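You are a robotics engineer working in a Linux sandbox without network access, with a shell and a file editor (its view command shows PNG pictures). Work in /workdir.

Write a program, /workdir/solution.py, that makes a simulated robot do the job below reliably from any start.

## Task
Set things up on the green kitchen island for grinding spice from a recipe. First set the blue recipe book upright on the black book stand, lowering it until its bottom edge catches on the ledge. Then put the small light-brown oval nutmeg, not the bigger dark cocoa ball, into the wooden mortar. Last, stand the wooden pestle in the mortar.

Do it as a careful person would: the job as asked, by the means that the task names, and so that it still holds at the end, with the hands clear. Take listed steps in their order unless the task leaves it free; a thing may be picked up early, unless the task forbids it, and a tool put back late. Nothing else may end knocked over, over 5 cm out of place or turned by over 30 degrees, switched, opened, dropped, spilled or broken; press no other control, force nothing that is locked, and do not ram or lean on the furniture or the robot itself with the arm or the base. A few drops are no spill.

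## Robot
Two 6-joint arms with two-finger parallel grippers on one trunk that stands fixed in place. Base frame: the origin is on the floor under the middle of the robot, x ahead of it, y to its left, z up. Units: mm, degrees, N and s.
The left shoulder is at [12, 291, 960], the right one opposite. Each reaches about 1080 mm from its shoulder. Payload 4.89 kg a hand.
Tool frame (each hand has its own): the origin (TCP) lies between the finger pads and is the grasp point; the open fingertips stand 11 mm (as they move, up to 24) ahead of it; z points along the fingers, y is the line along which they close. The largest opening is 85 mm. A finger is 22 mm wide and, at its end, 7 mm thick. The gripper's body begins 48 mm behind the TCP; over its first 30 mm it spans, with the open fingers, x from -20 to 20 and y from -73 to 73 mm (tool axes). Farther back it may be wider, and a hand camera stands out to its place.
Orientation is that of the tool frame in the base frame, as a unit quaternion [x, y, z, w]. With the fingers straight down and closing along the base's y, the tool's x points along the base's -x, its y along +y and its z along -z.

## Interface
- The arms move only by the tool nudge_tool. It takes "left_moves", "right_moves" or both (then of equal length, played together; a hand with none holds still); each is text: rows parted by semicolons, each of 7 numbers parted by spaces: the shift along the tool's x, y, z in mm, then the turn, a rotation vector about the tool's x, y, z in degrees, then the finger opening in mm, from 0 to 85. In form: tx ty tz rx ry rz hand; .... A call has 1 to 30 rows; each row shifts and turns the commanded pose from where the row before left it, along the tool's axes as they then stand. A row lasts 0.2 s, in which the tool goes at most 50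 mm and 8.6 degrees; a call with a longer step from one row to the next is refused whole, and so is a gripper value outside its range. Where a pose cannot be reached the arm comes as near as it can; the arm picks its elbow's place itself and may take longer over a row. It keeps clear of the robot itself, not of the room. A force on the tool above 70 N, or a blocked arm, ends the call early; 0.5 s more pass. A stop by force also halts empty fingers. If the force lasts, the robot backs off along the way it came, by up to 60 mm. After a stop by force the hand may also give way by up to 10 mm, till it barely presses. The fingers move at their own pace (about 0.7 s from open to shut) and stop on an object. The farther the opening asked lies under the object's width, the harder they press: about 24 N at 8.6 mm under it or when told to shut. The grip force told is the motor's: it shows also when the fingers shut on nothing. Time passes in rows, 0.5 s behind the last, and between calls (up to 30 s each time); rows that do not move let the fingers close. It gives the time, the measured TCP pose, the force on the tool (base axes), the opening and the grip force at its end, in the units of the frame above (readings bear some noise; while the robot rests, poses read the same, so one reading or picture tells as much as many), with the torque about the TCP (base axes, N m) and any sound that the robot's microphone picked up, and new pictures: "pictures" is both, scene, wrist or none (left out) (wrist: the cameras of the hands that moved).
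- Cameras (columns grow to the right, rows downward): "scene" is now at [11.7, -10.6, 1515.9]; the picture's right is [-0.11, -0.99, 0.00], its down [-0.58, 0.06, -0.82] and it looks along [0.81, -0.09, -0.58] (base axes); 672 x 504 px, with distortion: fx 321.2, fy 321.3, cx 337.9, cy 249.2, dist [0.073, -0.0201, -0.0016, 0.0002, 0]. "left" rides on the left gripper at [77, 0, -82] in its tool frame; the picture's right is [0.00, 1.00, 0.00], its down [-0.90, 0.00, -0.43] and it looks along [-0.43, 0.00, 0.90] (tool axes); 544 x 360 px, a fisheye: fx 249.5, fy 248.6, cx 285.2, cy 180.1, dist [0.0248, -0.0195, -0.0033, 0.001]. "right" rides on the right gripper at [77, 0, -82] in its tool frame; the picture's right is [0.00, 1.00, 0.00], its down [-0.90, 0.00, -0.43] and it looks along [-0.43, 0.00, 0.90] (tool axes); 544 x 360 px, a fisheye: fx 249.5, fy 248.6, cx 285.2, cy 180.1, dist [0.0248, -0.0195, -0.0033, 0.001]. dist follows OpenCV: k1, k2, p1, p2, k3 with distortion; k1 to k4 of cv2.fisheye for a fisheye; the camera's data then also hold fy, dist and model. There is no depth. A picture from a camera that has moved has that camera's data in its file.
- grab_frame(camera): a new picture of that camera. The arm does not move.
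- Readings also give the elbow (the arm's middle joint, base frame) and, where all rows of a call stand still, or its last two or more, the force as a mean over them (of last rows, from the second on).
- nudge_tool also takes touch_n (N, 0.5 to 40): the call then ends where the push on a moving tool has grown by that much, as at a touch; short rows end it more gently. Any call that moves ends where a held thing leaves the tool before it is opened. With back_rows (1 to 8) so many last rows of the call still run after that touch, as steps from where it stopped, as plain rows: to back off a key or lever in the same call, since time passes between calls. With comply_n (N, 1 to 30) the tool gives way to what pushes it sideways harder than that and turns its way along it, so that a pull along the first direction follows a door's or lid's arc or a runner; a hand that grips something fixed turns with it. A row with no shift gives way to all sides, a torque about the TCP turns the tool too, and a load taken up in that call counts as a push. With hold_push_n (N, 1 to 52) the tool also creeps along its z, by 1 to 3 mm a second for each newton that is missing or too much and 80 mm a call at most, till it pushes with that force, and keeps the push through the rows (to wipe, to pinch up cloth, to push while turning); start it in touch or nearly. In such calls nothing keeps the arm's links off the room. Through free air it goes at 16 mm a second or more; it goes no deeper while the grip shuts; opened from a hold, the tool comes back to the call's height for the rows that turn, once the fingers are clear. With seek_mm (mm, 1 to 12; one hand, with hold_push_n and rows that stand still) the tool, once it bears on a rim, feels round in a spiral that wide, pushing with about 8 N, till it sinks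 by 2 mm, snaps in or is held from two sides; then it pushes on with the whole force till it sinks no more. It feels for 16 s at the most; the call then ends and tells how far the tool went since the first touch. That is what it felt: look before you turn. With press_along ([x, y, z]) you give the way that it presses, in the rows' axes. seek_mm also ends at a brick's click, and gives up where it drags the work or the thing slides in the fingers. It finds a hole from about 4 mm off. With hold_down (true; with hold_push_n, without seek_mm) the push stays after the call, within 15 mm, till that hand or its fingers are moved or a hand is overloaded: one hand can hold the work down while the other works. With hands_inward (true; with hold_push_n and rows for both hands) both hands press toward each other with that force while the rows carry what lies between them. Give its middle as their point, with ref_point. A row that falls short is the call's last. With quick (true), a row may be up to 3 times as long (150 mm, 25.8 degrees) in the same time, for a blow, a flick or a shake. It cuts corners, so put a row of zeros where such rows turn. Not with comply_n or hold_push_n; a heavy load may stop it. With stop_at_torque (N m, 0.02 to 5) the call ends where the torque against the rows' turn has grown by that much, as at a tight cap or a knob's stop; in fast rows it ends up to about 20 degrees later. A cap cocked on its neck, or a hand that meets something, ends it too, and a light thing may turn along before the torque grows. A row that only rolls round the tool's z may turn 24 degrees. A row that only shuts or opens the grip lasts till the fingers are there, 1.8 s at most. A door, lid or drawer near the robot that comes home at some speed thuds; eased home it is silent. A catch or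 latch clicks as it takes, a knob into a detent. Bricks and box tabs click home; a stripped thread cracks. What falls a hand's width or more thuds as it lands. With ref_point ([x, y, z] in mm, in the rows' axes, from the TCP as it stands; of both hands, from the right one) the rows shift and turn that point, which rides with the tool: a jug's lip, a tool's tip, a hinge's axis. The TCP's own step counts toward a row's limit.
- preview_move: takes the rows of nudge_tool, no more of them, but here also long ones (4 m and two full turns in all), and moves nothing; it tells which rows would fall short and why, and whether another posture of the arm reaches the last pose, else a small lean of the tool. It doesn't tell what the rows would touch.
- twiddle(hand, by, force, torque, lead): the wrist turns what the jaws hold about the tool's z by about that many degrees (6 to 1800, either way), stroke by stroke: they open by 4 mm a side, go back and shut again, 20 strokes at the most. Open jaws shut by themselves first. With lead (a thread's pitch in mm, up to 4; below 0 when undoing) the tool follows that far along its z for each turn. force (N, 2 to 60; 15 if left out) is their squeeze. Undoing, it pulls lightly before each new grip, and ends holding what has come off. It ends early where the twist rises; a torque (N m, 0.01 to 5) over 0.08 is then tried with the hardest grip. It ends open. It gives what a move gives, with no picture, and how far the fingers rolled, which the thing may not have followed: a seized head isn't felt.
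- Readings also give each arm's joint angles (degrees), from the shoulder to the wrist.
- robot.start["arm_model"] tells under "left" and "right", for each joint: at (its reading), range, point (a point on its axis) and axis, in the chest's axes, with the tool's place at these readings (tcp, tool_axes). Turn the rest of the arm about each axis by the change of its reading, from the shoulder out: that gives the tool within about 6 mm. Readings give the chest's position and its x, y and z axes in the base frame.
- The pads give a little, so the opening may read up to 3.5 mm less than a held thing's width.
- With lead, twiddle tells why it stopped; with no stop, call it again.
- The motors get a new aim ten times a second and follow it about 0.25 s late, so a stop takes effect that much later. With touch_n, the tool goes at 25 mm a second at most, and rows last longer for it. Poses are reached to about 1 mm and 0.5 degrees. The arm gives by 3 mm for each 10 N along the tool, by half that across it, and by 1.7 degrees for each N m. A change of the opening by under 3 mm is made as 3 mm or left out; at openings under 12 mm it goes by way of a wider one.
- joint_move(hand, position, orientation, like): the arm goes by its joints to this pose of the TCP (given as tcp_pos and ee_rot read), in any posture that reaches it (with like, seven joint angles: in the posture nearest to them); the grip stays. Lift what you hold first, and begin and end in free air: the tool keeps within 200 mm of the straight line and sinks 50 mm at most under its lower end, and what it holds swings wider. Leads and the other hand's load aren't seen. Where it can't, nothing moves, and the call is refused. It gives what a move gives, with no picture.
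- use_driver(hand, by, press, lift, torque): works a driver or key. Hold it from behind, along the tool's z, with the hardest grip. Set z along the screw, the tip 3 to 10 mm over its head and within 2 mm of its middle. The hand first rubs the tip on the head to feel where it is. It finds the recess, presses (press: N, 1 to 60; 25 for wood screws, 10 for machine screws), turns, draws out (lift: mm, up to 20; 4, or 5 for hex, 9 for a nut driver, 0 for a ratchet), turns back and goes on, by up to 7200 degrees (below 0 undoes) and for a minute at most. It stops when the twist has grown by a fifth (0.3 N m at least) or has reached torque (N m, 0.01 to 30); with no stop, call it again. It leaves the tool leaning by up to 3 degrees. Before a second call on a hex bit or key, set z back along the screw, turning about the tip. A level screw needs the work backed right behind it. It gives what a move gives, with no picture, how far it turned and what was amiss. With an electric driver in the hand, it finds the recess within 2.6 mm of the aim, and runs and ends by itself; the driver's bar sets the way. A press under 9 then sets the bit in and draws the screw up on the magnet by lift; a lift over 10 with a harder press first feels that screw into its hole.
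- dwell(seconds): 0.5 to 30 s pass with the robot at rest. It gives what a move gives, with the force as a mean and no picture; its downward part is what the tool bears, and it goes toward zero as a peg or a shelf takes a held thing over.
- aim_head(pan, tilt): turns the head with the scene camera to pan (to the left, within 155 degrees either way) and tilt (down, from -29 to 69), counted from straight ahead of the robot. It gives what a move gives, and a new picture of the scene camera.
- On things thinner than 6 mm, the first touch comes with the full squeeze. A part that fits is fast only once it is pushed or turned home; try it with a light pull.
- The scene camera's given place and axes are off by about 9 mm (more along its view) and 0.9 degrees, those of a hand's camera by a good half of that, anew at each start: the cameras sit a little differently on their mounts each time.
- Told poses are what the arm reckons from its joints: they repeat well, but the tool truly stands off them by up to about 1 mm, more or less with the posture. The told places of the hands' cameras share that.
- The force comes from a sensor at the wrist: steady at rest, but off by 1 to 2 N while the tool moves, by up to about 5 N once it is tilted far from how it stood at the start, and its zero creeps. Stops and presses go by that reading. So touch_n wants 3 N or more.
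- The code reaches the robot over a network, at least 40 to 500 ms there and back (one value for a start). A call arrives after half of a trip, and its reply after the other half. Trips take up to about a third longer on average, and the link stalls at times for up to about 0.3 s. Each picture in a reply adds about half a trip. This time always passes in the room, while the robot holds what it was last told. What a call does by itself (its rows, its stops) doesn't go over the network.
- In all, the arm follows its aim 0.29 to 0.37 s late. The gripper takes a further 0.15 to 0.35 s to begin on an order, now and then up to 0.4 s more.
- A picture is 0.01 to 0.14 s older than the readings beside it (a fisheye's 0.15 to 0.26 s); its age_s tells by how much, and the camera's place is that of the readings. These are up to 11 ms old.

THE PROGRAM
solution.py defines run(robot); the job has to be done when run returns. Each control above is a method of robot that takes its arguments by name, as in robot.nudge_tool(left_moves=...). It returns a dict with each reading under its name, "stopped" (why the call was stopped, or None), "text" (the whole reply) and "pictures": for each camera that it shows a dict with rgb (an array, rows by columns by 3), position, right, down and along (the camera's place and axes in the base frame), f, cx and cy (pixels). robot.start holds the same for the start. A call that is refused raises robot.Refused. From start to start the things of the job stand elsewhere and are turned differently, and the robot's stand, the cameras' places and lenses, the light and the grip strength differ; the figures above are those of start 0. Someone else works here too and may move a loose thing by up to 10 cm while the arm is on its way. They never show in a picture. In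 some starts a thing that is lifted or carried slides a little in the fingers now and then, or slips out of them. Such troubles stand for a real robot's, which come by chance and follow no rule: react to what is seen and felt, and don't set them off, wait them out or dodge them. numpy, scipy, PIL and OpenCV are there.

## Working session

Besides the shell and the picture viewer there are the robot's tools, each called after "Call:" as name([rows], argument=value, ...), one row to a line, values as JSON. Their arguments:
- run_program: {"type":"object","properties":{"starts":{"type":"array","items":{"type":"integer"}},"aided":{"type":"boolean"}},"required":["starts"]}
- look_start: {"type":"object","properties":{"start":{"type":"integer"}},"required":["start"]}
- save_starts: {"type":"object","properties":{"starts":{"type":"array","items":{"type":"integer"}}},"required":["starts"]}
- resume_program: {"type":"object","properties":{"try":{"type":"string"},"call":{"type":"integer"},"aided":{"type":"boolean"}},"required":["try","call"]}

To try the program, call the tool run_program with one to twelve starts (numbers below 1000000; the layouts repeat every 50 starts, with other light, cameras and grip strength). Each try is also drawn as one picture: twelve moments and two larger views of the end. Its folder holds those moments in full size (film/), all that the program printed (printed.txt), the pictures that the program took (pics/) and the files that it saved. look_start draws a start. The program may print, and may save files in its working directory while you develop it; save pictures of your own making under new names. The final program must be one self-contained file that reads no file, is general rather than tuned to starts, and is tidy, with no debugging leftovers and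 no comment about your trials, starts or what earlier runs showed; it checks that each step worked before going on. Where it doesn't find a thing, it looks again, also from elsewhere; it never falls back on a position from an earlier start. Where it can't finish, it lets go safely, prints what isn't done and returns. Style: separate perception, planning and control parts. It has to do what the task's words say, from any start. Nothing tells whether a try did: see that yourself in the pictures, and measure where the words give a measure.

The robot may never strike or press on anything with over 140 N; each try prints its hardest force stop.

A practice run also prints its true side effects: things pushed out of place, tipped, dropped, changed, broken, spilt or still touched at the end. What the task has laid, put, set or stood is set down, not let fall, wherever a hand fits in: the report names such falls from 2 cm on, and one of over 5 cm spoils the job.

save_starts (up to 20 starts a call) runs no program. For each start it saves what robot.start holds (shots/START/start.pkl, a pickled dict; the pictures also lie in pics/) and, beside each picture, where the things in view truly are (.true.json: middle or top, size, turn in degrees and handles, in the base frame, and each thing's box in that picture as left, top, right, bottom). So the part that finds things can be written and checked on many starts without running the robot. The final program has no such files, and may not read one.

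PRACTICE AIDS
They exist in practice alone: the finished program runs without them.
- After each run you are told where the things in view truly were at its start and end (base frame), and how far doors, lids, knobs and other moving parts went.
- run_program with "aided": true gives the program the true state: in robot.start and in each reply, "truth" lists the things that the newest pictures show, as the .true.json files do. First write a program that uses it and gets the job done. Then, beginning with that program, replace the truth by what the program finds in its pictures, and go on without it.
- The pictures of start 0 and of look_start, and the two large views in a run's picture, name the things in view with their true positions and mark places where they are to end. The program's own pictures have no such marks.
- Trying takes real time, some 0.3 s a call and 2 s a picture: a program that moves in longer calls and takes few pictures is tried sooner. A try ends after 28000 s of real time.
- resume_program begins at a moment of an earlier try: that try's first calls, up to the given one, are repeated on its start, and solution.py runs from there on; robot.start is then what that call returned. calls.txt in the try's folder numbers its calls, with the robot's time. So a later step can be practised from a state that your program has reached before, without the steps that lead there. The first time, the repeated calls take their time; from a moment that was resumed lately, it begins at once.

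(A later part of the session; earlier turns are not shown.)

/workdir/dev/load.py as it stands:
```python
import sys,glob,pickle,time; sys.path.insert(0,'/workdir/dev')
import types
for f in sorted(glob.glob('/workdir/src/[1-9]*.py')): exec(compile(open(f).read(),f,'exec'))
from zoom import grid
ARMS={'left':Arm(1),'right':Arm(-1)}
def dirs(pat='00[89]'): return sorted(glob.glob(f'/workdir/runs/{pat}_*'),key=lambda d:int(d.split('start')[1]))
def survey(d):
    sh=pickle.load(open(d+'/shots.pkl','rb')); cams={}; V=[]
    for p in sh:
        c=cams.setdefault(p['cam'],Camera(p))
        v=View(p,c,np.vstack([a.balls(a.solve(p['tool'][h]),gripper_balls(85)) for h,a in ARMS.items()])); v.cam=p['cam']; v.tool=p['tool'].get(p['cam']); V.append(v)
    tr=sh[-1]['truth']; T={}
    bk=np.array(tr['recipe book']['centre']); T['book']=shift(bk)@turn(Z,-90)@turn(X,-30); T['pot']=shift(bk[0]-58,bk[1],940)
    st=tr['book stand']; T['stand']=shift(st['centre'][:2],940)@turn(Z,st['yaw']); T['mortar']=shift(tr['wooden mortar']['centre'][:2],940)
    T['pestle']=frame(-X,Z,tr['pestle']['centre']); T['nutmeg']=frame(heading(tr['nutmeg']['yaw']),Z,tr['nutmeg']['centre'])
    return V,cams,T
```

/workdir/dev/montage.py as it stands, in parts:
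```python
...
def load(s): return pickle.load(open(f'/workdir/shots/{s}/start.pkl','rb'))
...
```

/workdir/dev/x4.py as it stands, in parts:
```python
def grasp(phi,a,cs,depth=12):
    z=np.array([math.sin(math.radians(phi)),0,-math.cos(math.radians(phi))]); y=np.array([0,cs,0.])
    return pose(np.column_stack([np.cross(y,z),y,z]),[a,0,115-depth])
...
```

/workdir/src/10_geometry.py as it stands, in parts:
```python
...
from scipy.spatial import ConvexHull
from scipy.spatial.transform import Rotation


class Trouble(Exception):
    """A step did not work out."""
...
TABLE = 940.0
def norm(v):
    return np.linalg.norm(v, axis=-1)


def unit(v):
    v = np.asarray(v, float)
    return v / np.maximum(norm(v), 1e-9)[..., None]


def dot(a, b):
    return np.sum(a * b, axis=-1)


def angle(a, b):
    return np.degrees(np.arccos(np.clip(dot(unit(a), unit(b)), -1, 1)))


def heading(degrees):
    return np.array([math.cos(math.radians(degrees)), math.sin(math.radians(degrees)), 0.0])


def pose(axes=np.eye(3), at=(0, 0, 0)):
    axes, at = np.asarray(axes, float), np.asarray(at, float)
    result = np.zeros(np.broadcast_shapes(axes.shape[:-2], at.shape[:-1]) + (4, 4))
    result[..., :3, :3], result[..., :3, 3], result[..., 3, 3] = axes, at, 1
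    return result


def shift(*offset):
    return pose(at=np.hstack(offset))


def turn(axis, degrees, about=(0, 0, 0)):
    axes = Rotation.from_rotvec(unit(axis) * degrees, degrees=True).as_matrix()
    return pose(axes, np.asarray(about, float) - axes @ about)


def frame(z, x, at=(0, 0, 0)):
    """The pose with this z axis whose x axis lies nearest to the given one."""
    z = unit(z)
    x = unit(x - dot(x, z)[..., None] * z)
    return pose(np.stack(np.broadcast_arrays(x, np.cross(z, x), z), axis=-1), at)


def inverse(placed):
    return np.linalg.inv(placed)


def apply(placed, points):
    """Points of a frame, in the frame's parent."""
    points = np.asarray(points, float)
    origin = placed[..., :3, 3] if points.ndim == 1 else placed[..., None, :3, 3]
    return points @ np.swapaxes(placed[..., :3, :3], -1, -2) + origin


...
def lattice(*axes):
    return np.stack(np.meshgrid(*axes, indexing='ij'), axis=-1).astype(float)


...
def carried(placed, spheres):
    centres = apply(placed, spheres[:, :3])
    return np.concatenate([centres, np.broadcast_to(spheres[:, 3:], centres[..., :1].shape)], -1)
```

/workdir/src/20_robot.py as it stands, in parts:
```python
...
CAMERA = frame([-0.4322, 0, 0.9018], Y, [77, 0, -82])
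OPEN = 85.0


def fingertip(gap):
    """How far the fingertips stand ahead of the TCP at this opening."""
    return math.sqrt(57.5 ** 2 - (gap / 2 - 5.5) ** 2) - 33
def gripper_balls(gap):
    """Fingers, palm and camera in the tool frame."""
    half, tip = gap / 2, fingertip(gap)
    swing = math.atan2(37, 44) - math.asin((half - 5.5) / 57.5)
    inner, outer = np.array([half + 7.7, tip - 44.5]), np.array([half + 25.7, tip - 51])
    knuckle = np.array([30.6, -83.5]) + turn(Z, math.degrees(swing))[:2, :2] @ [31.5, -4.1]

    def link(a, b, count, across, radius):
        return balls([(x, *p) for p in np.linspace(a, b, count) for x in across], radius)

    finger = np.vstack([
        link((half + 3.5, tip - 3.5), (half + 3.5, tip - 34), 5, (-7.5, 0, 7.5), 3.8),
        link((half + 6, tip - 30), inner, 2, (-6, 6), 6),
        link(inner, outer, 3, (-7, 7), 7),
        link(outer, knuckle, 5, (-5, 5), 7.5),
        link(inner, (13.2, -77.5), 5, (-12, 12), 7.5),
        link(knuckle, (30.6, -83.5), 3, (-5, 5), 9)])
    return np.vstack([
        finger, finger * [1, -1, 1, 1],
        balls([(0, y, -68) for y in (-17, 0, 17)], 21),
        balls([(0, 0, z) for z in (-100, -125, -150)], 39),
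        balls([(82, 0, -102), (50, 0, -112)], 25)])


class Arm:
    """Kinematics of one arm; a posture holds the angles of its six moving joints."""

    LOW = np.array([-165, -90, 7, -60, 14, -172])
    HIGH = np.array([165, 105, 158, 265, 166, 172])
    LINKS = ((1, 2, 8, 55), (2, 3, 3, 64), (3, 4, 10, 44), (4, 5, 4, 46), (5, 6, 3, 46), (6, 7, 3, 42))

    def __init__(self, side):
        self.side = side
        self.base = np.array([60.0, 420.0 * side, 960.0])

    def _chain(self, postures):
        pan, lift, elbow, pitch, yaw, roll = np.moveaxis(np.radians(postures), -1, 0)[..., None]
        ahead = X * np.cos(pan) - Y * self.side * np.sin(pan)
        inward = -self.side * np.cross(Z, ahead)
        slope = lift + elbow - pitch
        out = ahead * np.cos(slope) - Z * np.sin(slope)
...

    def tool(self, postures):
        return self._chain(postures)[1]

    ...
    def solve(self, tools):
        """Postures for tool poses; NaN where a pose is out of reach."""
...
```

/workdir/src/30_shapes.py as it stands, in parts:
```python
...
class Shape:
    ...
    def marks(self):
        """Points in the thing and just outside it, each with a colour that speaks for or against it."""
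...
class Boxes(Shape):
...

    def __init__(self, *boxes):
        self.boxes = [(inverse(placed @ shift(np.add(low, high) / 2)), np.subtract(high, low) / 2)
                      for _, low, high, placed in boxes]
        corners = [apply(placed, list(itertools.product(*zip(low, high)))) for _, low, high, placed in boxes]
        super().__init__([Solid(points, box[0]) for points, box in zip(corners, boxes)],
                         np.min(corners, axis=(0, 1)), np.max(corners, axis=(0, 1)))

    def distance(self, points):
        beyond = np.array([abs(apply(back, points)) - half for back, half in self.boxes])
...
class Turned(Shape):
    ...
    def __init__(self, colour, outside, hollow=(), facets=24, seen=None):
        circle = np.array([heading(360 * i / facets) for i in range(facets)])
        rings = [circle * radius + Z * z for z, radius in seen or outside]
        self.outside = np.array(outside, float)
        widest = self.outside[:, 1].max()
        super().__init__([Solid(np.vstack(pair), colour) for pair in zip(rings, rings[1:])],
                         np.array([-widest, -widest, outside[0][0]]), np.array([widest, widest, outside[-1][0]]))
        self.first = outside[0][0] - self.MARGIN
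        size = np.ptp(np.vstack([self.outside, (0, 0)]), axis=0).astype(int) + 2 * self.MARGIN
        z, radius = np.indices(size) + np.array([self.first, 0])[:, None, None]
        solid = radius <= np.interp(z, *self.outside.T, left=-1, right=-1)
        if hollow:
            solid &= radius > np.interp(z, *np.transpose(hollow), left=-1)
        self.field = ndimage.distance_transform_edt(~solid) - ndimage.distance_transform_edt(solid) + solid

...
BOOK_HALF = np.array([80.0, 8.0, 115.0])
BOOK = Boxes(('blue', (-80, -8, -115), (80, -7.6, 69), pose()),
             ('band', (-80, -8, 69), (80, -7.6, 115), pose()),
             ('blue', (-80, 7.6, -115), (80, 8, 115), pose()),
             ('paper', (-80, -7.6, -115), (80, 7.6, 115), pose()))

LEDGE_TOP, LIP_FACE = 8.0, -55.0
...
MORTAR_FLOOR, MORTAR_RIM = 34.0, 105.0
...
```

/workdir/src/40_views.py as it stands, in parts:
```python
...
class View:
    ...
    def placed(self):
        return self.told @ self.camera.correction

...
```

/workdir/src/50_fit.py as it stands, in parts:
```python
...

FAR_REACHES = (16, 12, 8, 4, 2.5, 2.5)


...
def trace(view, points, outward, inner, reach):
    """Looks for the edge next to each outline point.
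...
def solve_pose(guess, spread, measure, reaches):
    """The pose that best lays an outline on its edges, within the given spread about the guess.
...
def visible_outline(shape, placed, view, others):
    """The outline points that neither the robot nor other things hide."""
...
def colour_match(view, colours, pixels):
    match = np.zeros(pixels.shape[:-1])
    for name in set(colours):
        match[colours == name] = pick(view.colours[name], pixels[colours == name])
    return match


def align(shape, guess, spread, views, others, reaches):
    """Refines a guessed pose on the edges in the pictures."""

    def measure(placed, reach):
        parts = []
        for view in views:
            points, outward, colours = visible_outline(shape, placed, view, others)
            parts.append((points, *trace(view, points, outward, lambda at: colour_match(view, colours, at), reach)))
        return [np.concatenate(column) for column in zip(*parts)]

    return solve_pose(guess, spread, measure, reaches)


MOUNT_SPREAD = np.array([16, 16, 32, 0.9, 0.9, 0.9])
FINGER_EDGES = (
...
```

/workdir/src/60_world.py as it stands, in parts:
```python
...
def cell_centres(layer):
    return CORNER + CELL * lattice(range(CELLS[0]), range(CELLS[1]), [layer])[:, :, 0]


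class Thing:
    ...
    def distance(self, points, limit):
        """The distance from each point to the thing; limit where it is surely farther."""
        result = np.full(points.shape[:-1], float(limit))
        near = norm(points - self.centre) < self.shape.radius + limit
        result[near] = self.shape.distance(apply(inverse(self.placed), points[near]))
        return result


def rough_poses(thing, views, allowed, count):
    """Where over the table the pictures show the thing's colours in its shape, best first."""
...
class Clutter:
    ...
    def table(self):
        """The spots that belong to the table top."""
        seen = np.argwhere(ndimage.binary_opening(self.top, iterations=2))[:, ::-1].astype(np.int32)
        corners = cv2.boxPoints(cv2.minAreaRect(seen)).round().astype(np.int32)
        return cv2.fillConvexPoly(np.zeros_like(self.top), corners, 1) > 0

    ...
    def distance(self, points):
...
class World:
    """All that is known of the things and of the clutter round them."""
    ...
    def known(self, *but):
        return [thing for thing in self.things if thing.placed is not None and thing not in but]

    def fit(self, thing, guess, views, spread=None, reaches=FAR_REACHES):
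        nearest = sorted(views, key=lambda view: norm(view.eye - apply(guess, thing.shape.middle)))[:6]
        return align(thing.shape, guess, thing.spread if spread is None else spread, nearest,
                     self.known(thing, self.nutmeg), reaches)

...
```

View /workdir/view/a.png

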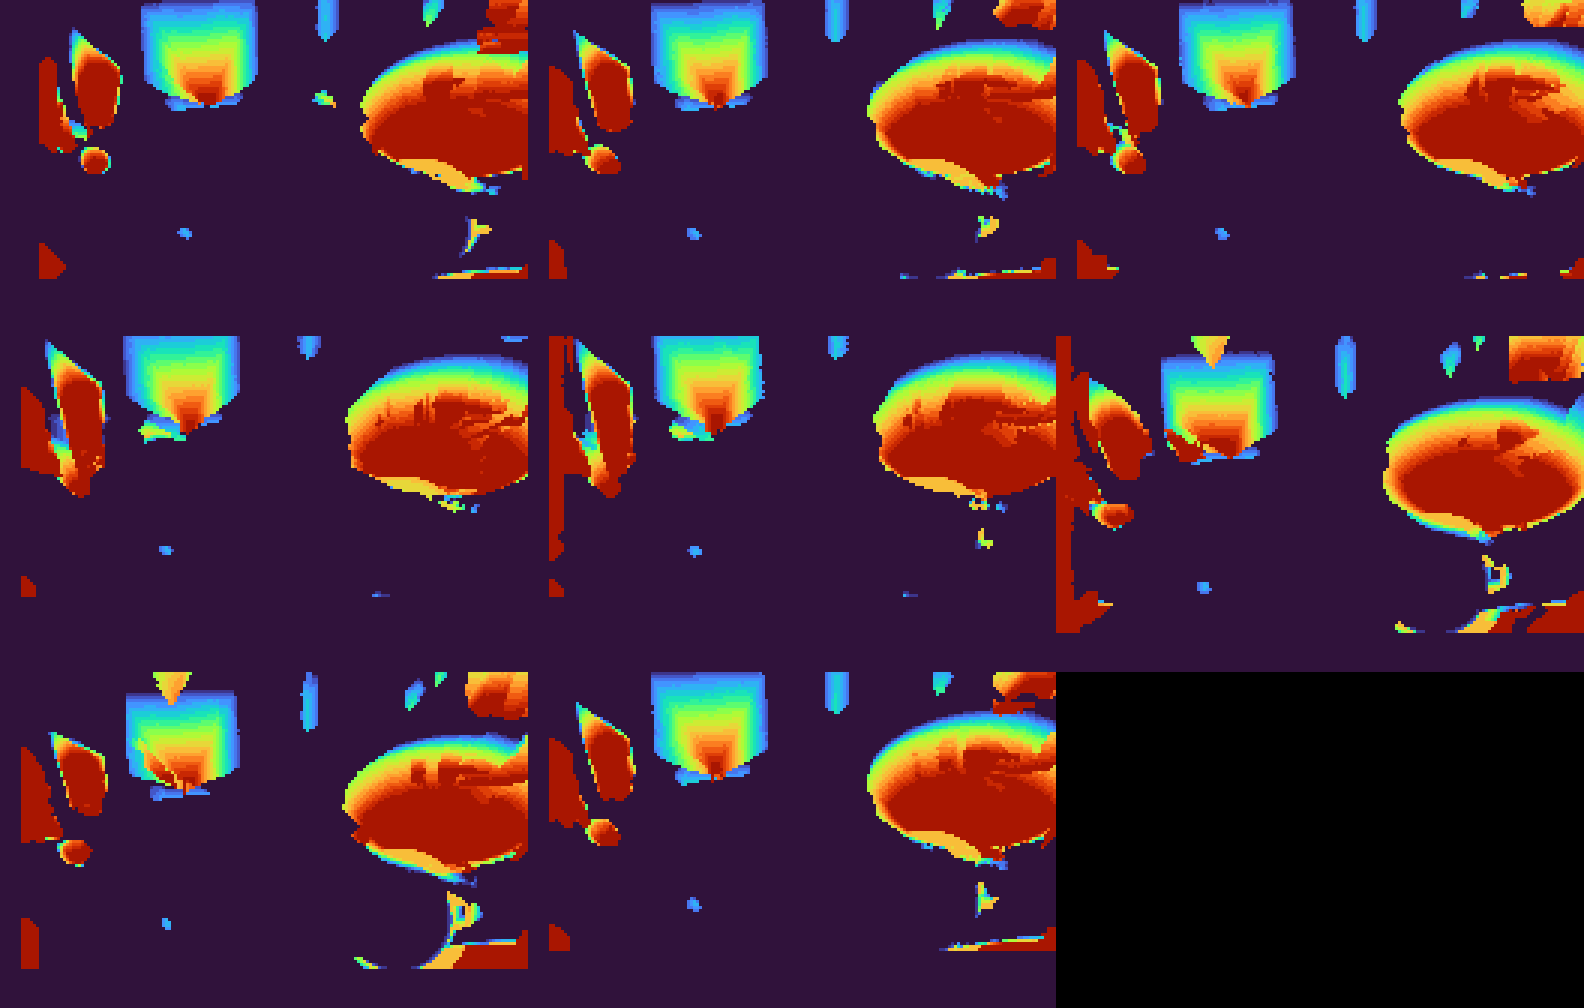

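```bash
cd /workdir
python3 - <<'E'
p='src/50_fit.py'; s=open(p).read()
a=s.index("def align("); b=s.index("MOUNT_SPREAD")
s=s[:a]+'''def align(shape, guess, spread, views, others, reaches, axes):
    """Refines a guessed pose on the edges in the pictures; spread counts along and about the given axes."""
    offset = inverse(axes) @ guess

    def measure(placed, reach):
        parts = []
        for view in views:
            points, outward, colours = visible_outline(shape, placed @ offset, view, others)
            parts.append((points, *trace(view, points, outward, lambda at: colour_match(view, colours, at), reach)))
        return [np.concatenate(column) for column in zip(*parts)]

    sighting = solve_pose(axes, spread, measure, reaches)
    sighting.placed = sighting.placed @ offset
    return sighting


'''+s[b:]
s=s.replace("FAR_REACHES = (16, 12, 8, 4, 2.5, 2.5)\n","REACHES = (16, 12, 8, 4, 2.5, 2.5)\n")
open(p,'w').write(s)
p='src/60_world.py'; s=open(p).read()
a=s.index("    def fit(self, thing")
s=s[:a]+'''    def fit(self, thing, guesses, views, spread=None, axes=None):
        """The best sighting that one of the guessed poses leads to."""

        def refine(guess, reaches):
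            nearest = sorted(views, key=lambda view: norm(view.eye - apply(guess, thing.shape.middle)))[:6]
            return align(thing.shape, guess, thing.spread if spread is None else np.array(spread), nearest,
                         self.known(thing, self.nutmeg), reaches, guess if axes is None else axes)

        if len(guesses) > 2:
            rough = sorted((refine(guess, REACHES[:4]) for guess in guesses), key=lambda sighting: -sighting.rating)
            guesses = [sighting.placed for sighting in rough[:2]]
        return max((refine(guess, REACHES) for guess in guesses), key=lambda sighting: sighting.rating)

    def search(self, thing, views, within=np.inf):
        """The best sighting of the thing on the table, anywhere or near where it was."""
        spots = cell_centres(1)
        allowed = self.clutter.table()
        if np.isfinite(within):
            allowed &= norm((spots - thing.centre)[..., :2]) < within
        if thing is not self.book:
            for other in self.known(thing, self.nutmeg):
                allowed &= other.distance(spots, 10) > 5
        return self.fit(thing, rough_poses(thing, views, allowed, 8), views)


'''
open(p,'w').write(s)
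p='src/30_shapes.py'; s=open(p).read()
s=s.replace('''                         np.min(corners, axis=(0, 1)), np.max(corners, axis=(0, 1)))
''','''                         np.min(corners, axis=(0, 1)), np.max(corners, axis=(0, 1)))
        self.cover = cover
''').replace("    def __init__(self, *boxes):","    def __init__(self, *boxes, cover=None):")
s=s.replace("""('paper', (-80, -7.6, -115), (80, 7.6, 115), pose()))""","""('paper', (-80, -7.6, -115), (80, 7.6, 115), pose()),
             cover=balls(lattice(np.linspace(-73, 73, 7), [0], np.linspace(-108, 108, 10)), 8))""")
s=s.replace("""        self.first = outside[0][0] - self.MARGIN
""","""        stations = np.linspace(outside[1][0], outside[-2][0], 12)
        self.cover = balls(stations[:, None] * Z, np.interp(stations, *self.outside.T))
        self.first = outside[0][0] - self.MARGIN
""")
open(p,'w').write(s)
p='src/10_geometry.py'; s=open(p).read()
s=s.replace("from scipy.spatial.transform import Rotation\n","from scipy.spatial.distance import cdist\nfrom scipy.spatial.transform import Rotation\n")
open(p,'w').write(s)
p='src/20_robot.py'; s=open(p).read()
s=s.replace('''    return np.vstack([
        finger, finger * [1, -1, 1, 1],
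        balls([(0, y, -68) for y in (-17, 0, 17)], 21),
        balls([(0, 0, z) for z in (-100, -125, -150)], 39),
        balls([(82, 0, -102), (50, 0, -112)], 25)])
''','''    return np.vstack([PALM, finger, finger * [1, -1, 1, 1]])
''')
s=s.replace("OPEN = 85.0\n","""OPEN = 85.0
PALM = np.vstack([balls([(0, y, -68) for y in (-17, 0, 17)], 21), balls([(0, 0, z) for z in (-100, -125, -150)], 39),
                  balls([(82, 0, -102), (50, 0, -112)], 25)])
MAST = balls([(-30, 0, z) for z in range(900, 1600, 70)], 90)
""")
s=s.replace("""(6, 7, 3, 42))
""","""(6, 7, 3, 42))
    UPPER, OWN = 25, 34
    LEVERS = np.array([12, 12, 9, 5, 5, 3])
""")
s=s.replace('''    """Kinematics of one arm; a posture holds the angles of its six moving joints."""
''','''    """Kinematics of one arm; a posture holds the angles of its six moving joints.

    The links are covered by OWN balls, of which the hand can meet the first UPPER.
    LEVERS tell about how many mm a degree of each joint sweeps.
    """
''')
s=s.replace("    def tool(self, postures):","""    def travel(self, a, b):
        return norm((a - b) * self.LEVERS)

    def tool(self, postures):""")
open(p,'w').write(s)
E
cat > src/70_errands.py <<'E'
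# =============================================================================
# Planning: the three errands
# =============================================================================

@dataclass
class Options:
    """Poses to choose from, cheapest first."""
    poses: np.ndarray
    costs: np.ndarray

    @classmethod
    def of(cls, pairs):
        return cls(*map(np.array, zip(*sorted(pairs, key=lambda pair: pair[1]))))


class Errand:
    """Bringing one thing to its target.

    grasps are tool poses in the thing's frame and goals() are poses of the thing. The thing comes
    to a goal in a straight line from hover, an offset in its own frame. The fingers are opened to
    wide on the way in, told squeeze to hold it, read at least narrow while they do, and opened to
    release. resting() are poses in which the thing may come to rest at the target.
    """
    can_pass = False
    swing = np.inf

    def __init__(self, world, thing, target):
        self.world, self.thing, self.target = world, thing, target
        self.grasps = Options.of(self._grasps())

    def relative(self):
        return inverse(self.target.placed) @ self.thing.placed


class BookErrand(Errand):
    words = 'the recipe book on the stand'
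    wide, squeeze, narrow, release = (40, 26), 0, 10, 25
    hover, lift, late, early = 32 * Z, 170, 14, 8
    can_pass = True
    swing = 70
    freedom = (20, 20, 10, 10, 10, 10)

    def __init__(self, world):
        super().__init__(world, world.book, world.stand)

    def _grasps(self):
        spots = [(across, depth) for across in (-62, -46, -24, 0, 24, 46, 62) for depth in (13, 21, 31, 42)]
        spots += [(across, depth) for across in (-44, 44) for depth in (65, 110)]
        for (across, depth), slant, side in itertools.product(spots, range(-90, 91, 15), (1, -1)):
            z = turn(Y, -slant)[:3, :3] @ -Z
            tool = frame(z, side * np.cross(Y, z), (across, 0, BOOK_HALF[2] - depth))
            if np.min(BOOK.distance(apply(tool, PALM[:, :3])) - PALM[:, 3]) > 3:
                yield tool, 0.7 * max(42 - depth, 0) + 0.04 * abs(across) + 0.2 * max(abs(across) - 46, 0)

    def _on_ledge(self, lean, skew=0, aside=0, inset=0):
        inset += BOOK_HALF[0] * math.sin(math.radians(abs(skew))) + 2 * BOOK_HALF[1] * math.cos(math.radians(lean))
        return (self.target.placed @ shift(aside, LIP_FACE + inset, LEDGE_TOP) @ turn(Z, skew) @ turn(X, -lean)
                @ shift(0, -BOOK_HALF[1], BOOK_HALF[2]))

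    def goals(self):
        ways = [(lean, 0, 0) for lean in (21, 18, 15, 12)]
        ways += [(lean, skew, aside) for lean, skew in ((21, 0), (18, 4), (18, -4), (14, 8), (14, -8)) for aside in (-12, 12)]
        return Options.of((self._on_ledge(lean, skew, aside, 1.5), 0.8 * (21 - lean) + 4 * abs(skew) + abs(aside))
                          for lean, skew, aside in ways)

    def resting(self):
        return [self._on_ledge(24.5, 0, aside) for aside in (0, -25, 25)] + [self._on_ledge(18, inset=26)]

    def done(self):
        book = self.relative()
        corners = apply(book, BOOK_HALF * [(-1, 1, -1), (1, 1, -1)])
        on_ledge = np.all((corners[:, 1] > LIP_FACE + 5) & (corners[:, 1] < 0) & (abs(corners[:, 2] - LEDGE_TOP) < 9))
        return on_ledge and abs(book[0, 3]) < 35 and angle(book[:3, 2], turn(X, -22)[:3, 2]) < 9 and book[1, 1] > 0


class NutmegErrand(Errand):
    words = 'the nutmeg in the mortar'
    wide, squeeze, narrow, release = (46, 34), 17.5, 18.2, 26
    hover, lift, late, early = 100 * X, 120, 10, 14
    freedom = (0.5, 20, 20, 60, 0, 0)

    def __init__(self, world):
        super().__init__(world, world.nutmeg, world.mortar)

    def _grasps(self):
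        for spin, skew, pitch, roll, back in itertools.product((0, 180), (0, -15, 15, -30, 30), (0, -15, 15, -30, 30),
                                                               (0, -12, 12), (16, 18, 20)):
            tool = turn(X, spin + skew) @ turn(Y, pitch) @ turn(Z, roll) @ frame(-X, Z, back * X)
            yield tool, 0.5 * abs(skew) + 0.3 * abs(pitch) + 0.8 * abs(roll) + 3 * (back - 16)

    def _on_floor(self, bearing, radius, tilt=0, spin=0):
        return (self.target.placed @ turn(Z, bearing) @ shift(radius, 0, MORTAR_FLOOR + 12) @ turn(Y, -tilt)
                @ turn(Z, spin) @ frame(X, Z))

    def goals(self):
        return Options.of((self._on_floor(bearing, radius, tilt, spin), 2 * (24 - radius) + 0.2 * abs(tilt - 12))
                          for bearing in range(0, 360, 30) for radius in (24, 20, 14) for tilt in (5, 12, 19)
                          for spin in (0, 180))

    def resting(self):
        return [self._on_floor(bearing, 20) for bearing in range(0, 360, 45)] + [self._on_floor(0, 0)]

    def done(self):
        at = self.relative()[:3, 3]
        return norm(at[:2]) < 45 and at[2] > MORTAR_FLOOR


class PestleErrand(Errand):
    words = 'the pestle in the mortar'
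    wide, squeeze, narrow, release = (50, 38), 0, 18, 46
    hover, lift, late, early = 92 * Z, 120, 14, 9
    freedom = (20, 20, 4, 20, 20, 0)

    def __init__(self, world):
        super().__init__(world, world.pestle, world.mortar)

    def _grasps(self):
        rolls = sorted({*range(-180, 180, 30), -20, -10, 10, 20})
        for along, pitch, roll, back, side in itertools.product((18, 35, 55), (15, 30, 45), rolls, (7, 11), (1, -1)):
            tool = shift(0, 0, along) @ turn(Z, roll) @ turn(Y, -pitch) @ frame(-X, side * Z, back * X)
            yield tool, 0.3 * (along - 18) + 0.1 * abs(pitch - 30) + 0.2 * min(abs(roll), 30) + back - 7

    def _on_foot(self, foot, bearing, lean):
        return (self.target.placed @ shift(foot, MORTAR_FLOOR) @ turn(np.cross(Z, heading(bearing)), lean)
                @ shift(0, 0, 100))

    def goals(self):
        nutmeg = apply(inverse(self.target.placed), self.world.nutmeg.centre)[:2]
        foot = -unit(nutmeg) * np.clip(38 - norm(nutmeg), 8, 20)
        bearing = math.degrees(math.atan2(foot[1], foot[0]))
        return Options.of((self._on_foot(foot, bearing, lean) @ turn(Z, spin), lean)
                          for lean in (0, 18) for spin in range(0, 360, 15))

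    def resting(self):
        return [self._on_foot(out * heading(bearing)[:2], bearing, lean) for bearing in range(0, 360, 30)
                for out, lean in ((15, 0), (18, 20), (0, 33), (-22, 48))]

    def done(self):
        pestle = self.relative()
        foot = apply(pestle, -100 * Z)
        return norm(foot[:2]) < 40 and foot[2] < MORTAR_FLOOR + 22 and angle(pestle[:3, 2], Z) < 27


E
cat > src/80_planner.py <<'E'
# =============================================================================
# Planning: grasps, placements, viewpoints and routes
# =============================================================================

STANDOFF = 80.0
SAFE = 18.0
PASS_COST = 45.0


@dataclass
class Grasp:
    hand: object
    grasp: np.ndarray
    gap: float
    cost: float


def separation(spheres, others):
    """The least gap between each set of spheres and one other set."""
    points = spheres[..., :3]
    near = np.all((points > others[:, :3].min(axis=0) - 180) & (points < others[:, :3].max(axis=0) + 180), axis=-1)
    gaps = np.full(near.shape, 120.0)
    parts = np.array_split(points[near], near.sum() // 20000 + 1)
    gaps[near] = np.concatenate([(cdist(part, others[:, :3]) - others[:, 3]).min(axis=1) for part in parts])
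    return np.min(gaps - spheres[..., 3], axis=-1)


def tightness(slack):
    """The cost of having so little room to spare."""
    return np.where(slack > 0, 2 * np.maximum(8 - slack, 0), np.inf)


class Planner:
    def __init__(self, world):
        self.world = world
        self.random = np.random.default_rng(0)

    def slack(self, arm, postures, riding, without=(), rival=None):
        """How much room each posture leaves, over a margin that grows with the size of the part.

        riding are the balls on the tool, without the things to ignore, rival the other arm's balls.
        """
        result = np.full(postures.shape[:-1], -np.inf)
        reached = ~np.isnan(postures[..., 0])
        if not reached.any():
            return result
        spheres = arm.balls(postures[reached], riding)
        points, radii = spheres[..., :3], spheres[0, :, 3]
        low = (points[..., 2] < TABLE + 380) & (points[..., 0] > 280)
        gaps = np.full(low.shape, 130.0)
        gaps[low] = np.min([self.world.clutter.distance(points[low])]
                           + [thing.distance(points[low], 130) for thing in self.world.known(*without)], axis=0)
        above = np.where(low, points[..., 2] - TABLE, 130) + np.where(radii < 4, 7, 0)
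        room = np.min(np.minimum(gaps, above) - 1.15 * radii, axis=-1)
        room[np.any(low & (points[..., 2] - radii < TABLE + 1), axis=-1)] = -1
        riders = spheres[:, arm.OWN:][:, riding[:, 3] >= 8]
        own = norm(riders[:, :, None, :3] - spheres[:, None, :arm.UPPER, :3]) - riders[..., 3:] - radii[:arm.UPPER]
        others = MAST if rival is None else np.vstack([MAST, rival])
        result[reached] = np.min([room, own.min(axis=(1, 2)) + 5, separation(spheres, others) - 10], axis=0)
        return result

    def grasp_costs(self, hand, errand, placed, grasps, rival=None):
        """The cost of taking the thing, at this pose, by each grasp, and the opening to come with."""
        tools = placed @ grasps
        postures = hand.arm.solve(np.stack([tools @ shift(0, 0, -back) for back in (0, 25, 50, STANDOFF)]))
        postures[:, np.isnan(postures).any(axis=(0, 2)) | (np.ptp(postures, axis=0).max(axis=-1) > 40)] = np.nan
        costs = []
        for extra, gap in enumerate(errand.wide):
            slack = np.min(self.slack(hand.arm, postures, gripper_balls(gap), [errand.thing], rival), axis=0)
            slack = np.minimum(slack, self.slack(hand.arm, np.where(slack[:, None] > 0, postures[0], np.nan),
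                                                 gripper_balls(errand.narrow), [errand.thing], rival))
            costs.append(tightness(slack) + 6 * extra)
        cost = np.min(costs, axis=0) + np.nan_to_num(hand.arm.travel(postures[-1], hand.posture)) / 250
        return cost, np.array(errand.wide)[np.argmin(costs, axis=0)]

    def goal_costs(self, hand, errand, grasps, goals):
        """The cost of setting the thing down, for pairs of grasps and goals."""
        tools = goals @ grasps
        stages = [goals @ shift(errand.hover * part) @ grasps for part in (0.1, 0.5, 1)]
        postures = hand.arm.solve(np.stack([tools, *stages, tools @ shift(0, 0, -STANDOFF)]))
        postures[:, np.isnan(postures).any(axis=(0, 2)) | (np.ptp(postures, axis=0).max(axis=-1) > 50)] = np.nan
        slack = np.full(len(tools), np.inf)
        for posture, gap in zip(postures, [errand.release] + [errand.narrow + 5] * 3 + [errand.release]):
            posture[slack <= 0] = np.nan
            slack = np.minimum(slack, self.slack(hand.arm, posture, gripper_balls(gap), [errand.thing]) + 2)
        strain = np.nan_to_num(np.maximum(20 - postures[:4, :, 2].min(axis=0), 0))
        return tightness(slack) + strain, postures[3]

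    def placing_costs(self, hand, errand, grasps):
        """The least cost of setting the thing down from each grasp."""
        goals = errand.goals()
        best = np.full(len(grasps), np.inf)
        for goal, cost in zip(goals.poses, goals.costs):
            open_ = best > cost + 12
            if open_.any():
                best[open_] = np.minimum(best[open_], cost + self.goal_costs(hand, errand, grasps[open_], goal)[0])
        return best

    def choose_grasp(self, hands, errand):
        """The best way to pick the thing up, with a view to setting it down."""
        grasps, best = errand.grasps, None
        for hand in hands:
            costs, gaps = self.grasp_costs(hand, errand, errand.thing.placed, grasps.poses)
            homeward = 60 * unit((hand.arm.base - errand.thing.centre) * [1, 1, 0])
            lifted = hand.arm.solve(shift(errand.lift * Z + homeward) @ errand.thing.placed @ grasps.poses)
            costs += grasps.costs + 40 * np.isnan(lifted[:, 0])
            order = [i for i in np.argsort(costs)[:120 if errand.can_pass else 25] if np.isfinite(costs[i])]
            if order:
                placing = self.placing_costs(hand, errand, grasps.poses[order])
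                totals = costs[order] + (np.minimum(placing, PASS_COST) if errand.can_pass else placing)
                if totals.min() < (best.cost if best else np.inf):
                    i = order[totals.argmin()]
                    best = Grasp(hand, grasps.poses[i], gaps[i], totals.min())
        if best is None:
            raise Trouble(f'no hand can take the {errand.thing.name} where it lies')
        return best

    def choose_goal(self, hand, errand, goals):
        """The best pose to set the held thing down in, and its cost."""
        costs, postures = self.goal_costs(hand, errand, inverse(hand.hold), goals.poses)
        costs += goals.costs + np.nan_to_num(hand.arm.travel(postures, hand.posture)) / 150
        return goals.poses[costs.argmin()], costs.min()

    def choose_pass(self, giver, taker, errand):
        """Where the giver should hold the thing out, and how the taker should take it."""
        grasps, held = errand.grasps, inverse(giver.hold)
        apart = separation(carried(grasps.poses, gripper_balls(errand.wide[0])), carried(held, gripper_balls(errand.wide[0])))
        placing = self.placing_costs(taker, errand, grasps.poses)
        costs = grasps.costs + np.where(np.isfinite(placing), placing, 200 - np.minimum(apart, 60))
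        order = np.argsort(np.where(apart > 14, costs, np.inf))[:min(50, np.sum(apart > 14))]
        offers = np.array([shift(x, y, z) @ turn(Z, yaw) @ turn(X, -lean) for x in (420, 520) for y in (-130, 0, 130)
                           for z in (1130, 1260) for yaw in range(0, 360, 30) for lean in (-20, 0, 20)])
        postures = giver.arm.solve(offers @ held)
        effort = giver.arm.travel(postures, giver.posture) / 150
        effort[self.slack(giver.arm, postures, giver.riding(), [errand.thing]) < SAFE] = np.inf
        best = None
        for i in np.argsort(effort)[:60]:
            if not len(order) or not np.isfinite(effort[i]):
                break
            rival = giver.arm.balls(postures[i], gripper_balls(errand.wide[0]))
            taking, gaps = self.grasp_costs(taker, errand, offers[i], grasps.poses[order], rival)
            totals = effort[i] + taking + costs[order]
            if totals.min() < (best[1].cost if best else np.inf):
                best = postures[i], Grasp(taker, grasps.poses[order[totals.argmin()]], gaps[totals.argmin()], totals.min())
        if best is None:
            raise Trouble(f'the hands cannot pass the {errand.thing.name}')
        return best

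    def viewpoints(self, hand, thing, rival, taken=(), distances=(260, 360), heights=(25, 45, 65, 85)):
        """Postures from which the hand's camera sees the thing well and from a new side, best first."""
        ways = np.array([turn(Z, bearing)[:3, :3] @ turn(Y, -height)[:3, 0]
                         for bearing in range(0, 360, 20) for height in heights])
        eyes = thing.centre + np.vstack([ways * distance for distance in distances])
        points = apply(thing.placed, [point for point, _, weight in thing.shape.marks[:40:2] if weight > 0])
        sight = points[:, None] + unit(eyes[:, None] - points)[:, :, None] * np.arange(25, 260, 8)[:, None]
        hidden = separation(np.concatenate([sight, np.zeros_like(sight[..., :1])], -1), rival) < 0
        for other in self.world.known(thing):
            hidden |= other.distance(sight, 5).min(axis=-1) < 3
        across = apply(inverse(frame(thing.centre - eyes, X + 0.01 * Z, eyes)), points)[..., :2]
        area = np.sqrt([np.linalg.det(np.cov(flat.T)) for flat in across])
        costs = 40 * hidden.mean(axis=1) + 20 * (1 - area / area.max()) + norm(eyes - thing.centre) / 50
        for eye in taken:
            costs += 0.6 * np.maximum(55 - angle(eyes - thing.centre, eye - thing.centre), 0)
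        cameras = frame(thing.centre - eyes, X + 0.01 * Z, eyes)
        tools = np.stack([cameras @ turn(Z, roll) @ turn(X, -12) @ inverse(CAMERA) for roll in range(0, 360, 45)])
        postures = hand.arm.solve(tools)
        costs = (costs + hand.arm.travel(postures, hand.posture) / 120).ravel()
        postures = postures.reshape(-1, 6)[np.argsort(costs)[:400]]
        return postures[self.slack(hand.arm, postures, hand.riding(), rival=rival) > 2 * SAFE]

    def route(self, hand, goal, rival, swing=np.inf):
        """Postures that lead the hand to the goal posture, closely spaced, and the room at each."""
        arm, riding, without = hand.arm, hand.riding(), [hand.load]
        ends = np.array([hand.posture, goal])
        end_tools = arm.tool(ends)
        end_slack = self.slack(arm, ends, riding, without, rival)

        def lever(tools):
            arms = tools[..., :3, :3] @ apply(hand.hold, hand.load.shape.middle) if hand.load else 0 * Z
            return abs(dot(np.cross(arms, Z), tools[..., :3, 1]))

        def allowed(postures):
            tools = arm.tool(postures)
            away = norm(tools[:, None, :3, 3] - end_tools[:, :3, 3])
            needed = np.minimum(SAFE, np.min(end_slack - 2 + 0.1 * away, axis=1))
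            return ((self.slack(arm, postures, riding, without, rival) >= needed)
                    & (lever(tools) <= max(swing, *(lever(end_tools) + 8))))

        def stretch(a, b, step):
            return np.linspace(a, b, math.ceil(arm.travel(a, b) / step) + 1)[1:]

        def free(a, b):
            return all(allowed(stretch(a, b, step)).all() for step in (90, 14) if arm.travel(a, b) > 0)

        corners = [] if free(*ends) else self._detour(arm, ends, allowed, free)
        stops = [ends[0], *corners, ends[1]]
        legs = [stretch(a, b, 4) for a, b in zip(stops, stops[1:]) if arm.travel(a, b) > 0]
        return [(leg, self.slack(arm, leg, riding, without, rival)) for leg in legs]

    def _detour(self, arm, ends, allowed, free):
        """One or two corners, drawn at random, over which the way between the ends is free."""
        for boldness in (1, 1, 2):
            share = np.clip(self.random.uniform(-0.6, 1.6, (500, 1)), 0, 1)
            tools = arm.tool(ends[0] + share * (ends[1] - ends[0]))
            size = boldness * self.random.uniform(0.2, 1, (500, 1))
            tools[:, :3, 3] += size * (self.random.normal((-50, 0, 150), (80, 80, 90), (500, 3)))
            tools[:, :3, :3] @= Rotation.from_rotvec(size * self.random.normal(0, 0.25, (500, 3))).as_matrix()
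            nodes = arm.solve(tools)
            nodes = nodes[~np.isnan(nodes[:, 0])]
            nodes = np.vstack([ends, nodes[allowed(nodes)][:200]])
            lengths = arm.travel(nodes[:, None], nodes)
            totals = lengths[0][:, None] + lengths + lengths[1] + 60 * (lengths > 0)
            joined = cache(lambda i, j: free(nodes[i], nodes[j]))
            for i, j in zip(*np.unravel_index(np.argsort(totals, axis=None), totals.shape)):
                if joined(0, i) and joined(j, 1) and joined(i, j):
                    return [nodes[i], nodes[j]]
                if joined.cache_info().currsize > 900:
                    break
        raise Trouble('there is no free way for the arm')


E
cat > dev/t7.py <<'E'
from load import *
np.set_printoptions(suppress=True,linewidth=170,precision=1)
class H:
    def __init__(s,n):
        s.name=n; s.arm=ARMS[n]; s.posture=s.arm.solve(frame(-Z,-X,[400,450*s.arm.side,1350])); s.load=None; s.hold=None; s.gap=85
    def riding(s):
        b=gripper_balls(s.gap); return b if s.load is None else np.vstack([b,carried(s.hold,s.load.shape.cover)])
    def balls(s): return s.arm.balls(s.posture,s.riding())
def world(d):
    w=World(); D=pickle.load(open(d+'/world.pkl','rb')); w.clutter.full=D['full']; w.clutter.top=D['top']
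    for t,p in zip(w.things,D['placed']): t.placed=p
    return w
def gdesc(g): z=g[:3,2]; return f"phi{math.degrees(math.atan2(z[0],-z[2])):.0f} a{g[0,3]:.0f} d{115-g[2,3]:.0f} s{g[1,1]:.0f}"
if __name__=='__main__':
  for d in dirs():
    s=int(d.split('start')[1])
    if len(sys.argv)>1 and s not in eval(sys.argv[1]): continue
    w=world(d); P=Planner(w); out=f'{s:2d}'
    for E in (BookErrand,NutmegErrand,PestleErrand):
        e=E(w); hs=[H('left'),H('right')]; t=time.time(); other=lambda h:hs[h is hs[0]]
        try:
            g=P.choose_grasp(hs,e); h=g.hand; out+=f' | {h.name[0]} {g.cost:.0f} g{g.gap} '+(gdesc(g.grasp) if E is BookErrand else '')
            h.gap=g.gap; P.route(h,h.arm.solve(e.thing.placed@g.grasp@shift(0,0,-STANDOFF)),other(h).balls())
            h.load=e.thing; h.hold=inverse(g.grasp); h.gap=e.narrow+5; h.posture=h.arm.solve(shift(0,0,25)@e.thing.placed@g.grasp)
            for k in range(3):
                goal,c=P.choose_goal(h,e,e.goals())
                if np.isfinite(c) or not e.can_pass: break
                q,g=P.choose_pass(h,other(h),e); P.route(h,q,other(h).balls(),e.swing); T=h.arm.tool(q)@h.hold; out+=f' pass {g.cost:.0f} '+gdesc(g.grasp)
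                h.load=None; h.posture=H(h.name).posture; h=g.hand; h.load=e.thing; h.hold=inverse(g.grasp); h.gap=15; h.posture=h.arm.solve(T@g.grasp)
            q=h.arm.solve(goal@shift(e.hover)@inverse(h.hold)); r=P.route(h,q,other(h).balls(),e.swing); e.thing.placed=goal
            out+=f' ->{c:.0f} legs{len(r)} sl{min(x.min() for _,x in r):.0f} t{time.time()-t:.0f}'
        except Trouble as x: out+=f' !!{x}'; e.thing.placed=e.goals().poses[0]
    print(out,flush=True)
E
cd dev; timeout 550 python3 t7.py "range(9)"
```

```text
 0 | r 30 g40 phi-60 a46 d13 s1 ->7 legs3 sl13 t6 | r 14 g46  ->15 legs2 sl22 t2 | l 9 g50  ->4 legs2 sl17 t1
 1 | r 31 g40 phi-45 a0 d21 s-1 !!there is no free way for the arm | l 13 g46  ->12 legs2 sl19 t3 | l 9 g50  ->4 legs2 sl6 t1
 2 | r 31 g26 phi30 a24 d31 s-1 ->10 legs3 sl11 t5 | l 12 g46  ->14 legs2 sl25 t1 | l 9 g50  ->4 legs2 sl8 t1
 3 | r 31 g40 phi-60 a46 d13 s1 ->8 legs3 sl12 t6 | l 12 g46  ->13 legs2 sl25 t2 | l 12 g50  ->4 legs2 sl8 t1
 4 | r 71 g40 phi-75 a46 d13 s1 pass 19 phi45 a-62 d42 s1 ->15 legs2 sl20 t6 | l 13 g46  ->12 legs2 sl19 t2 | l 14 g50  ->4 legs2 sl7 t1
 5 | r 32 g26 phi-45 a0 d21 s-1 ->11 legs3 sl11 t7 | l 13 g46  ->12 legs2 sl19 t2 | l 9 g50  ->4 legs2 sl7 t1
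 6 | r 35 g40 phi45 a62 d13 s-1 ->5 legs3 sl10 t2 | l 13 g46  ->13 legs2 sl25 t2 | l 21 g50  ->4 legs2 sl7 t1
 7 | l 43 g26 phi60 a-62 d21 s-1 ->13 legs3 sl14 t2 | l 12 g46  ->12 legs2 sl25 t2 | l 29 g38  ->4 legs2 sl1 t1
 8 | l 37 g26 phi60 a-46 d13 s1 ->10 legs3 sl10 t2 | l 13 g46  ->13 legs2 sl26 t2 | l 12 g50  ->4 legs2 sl7 t1
```

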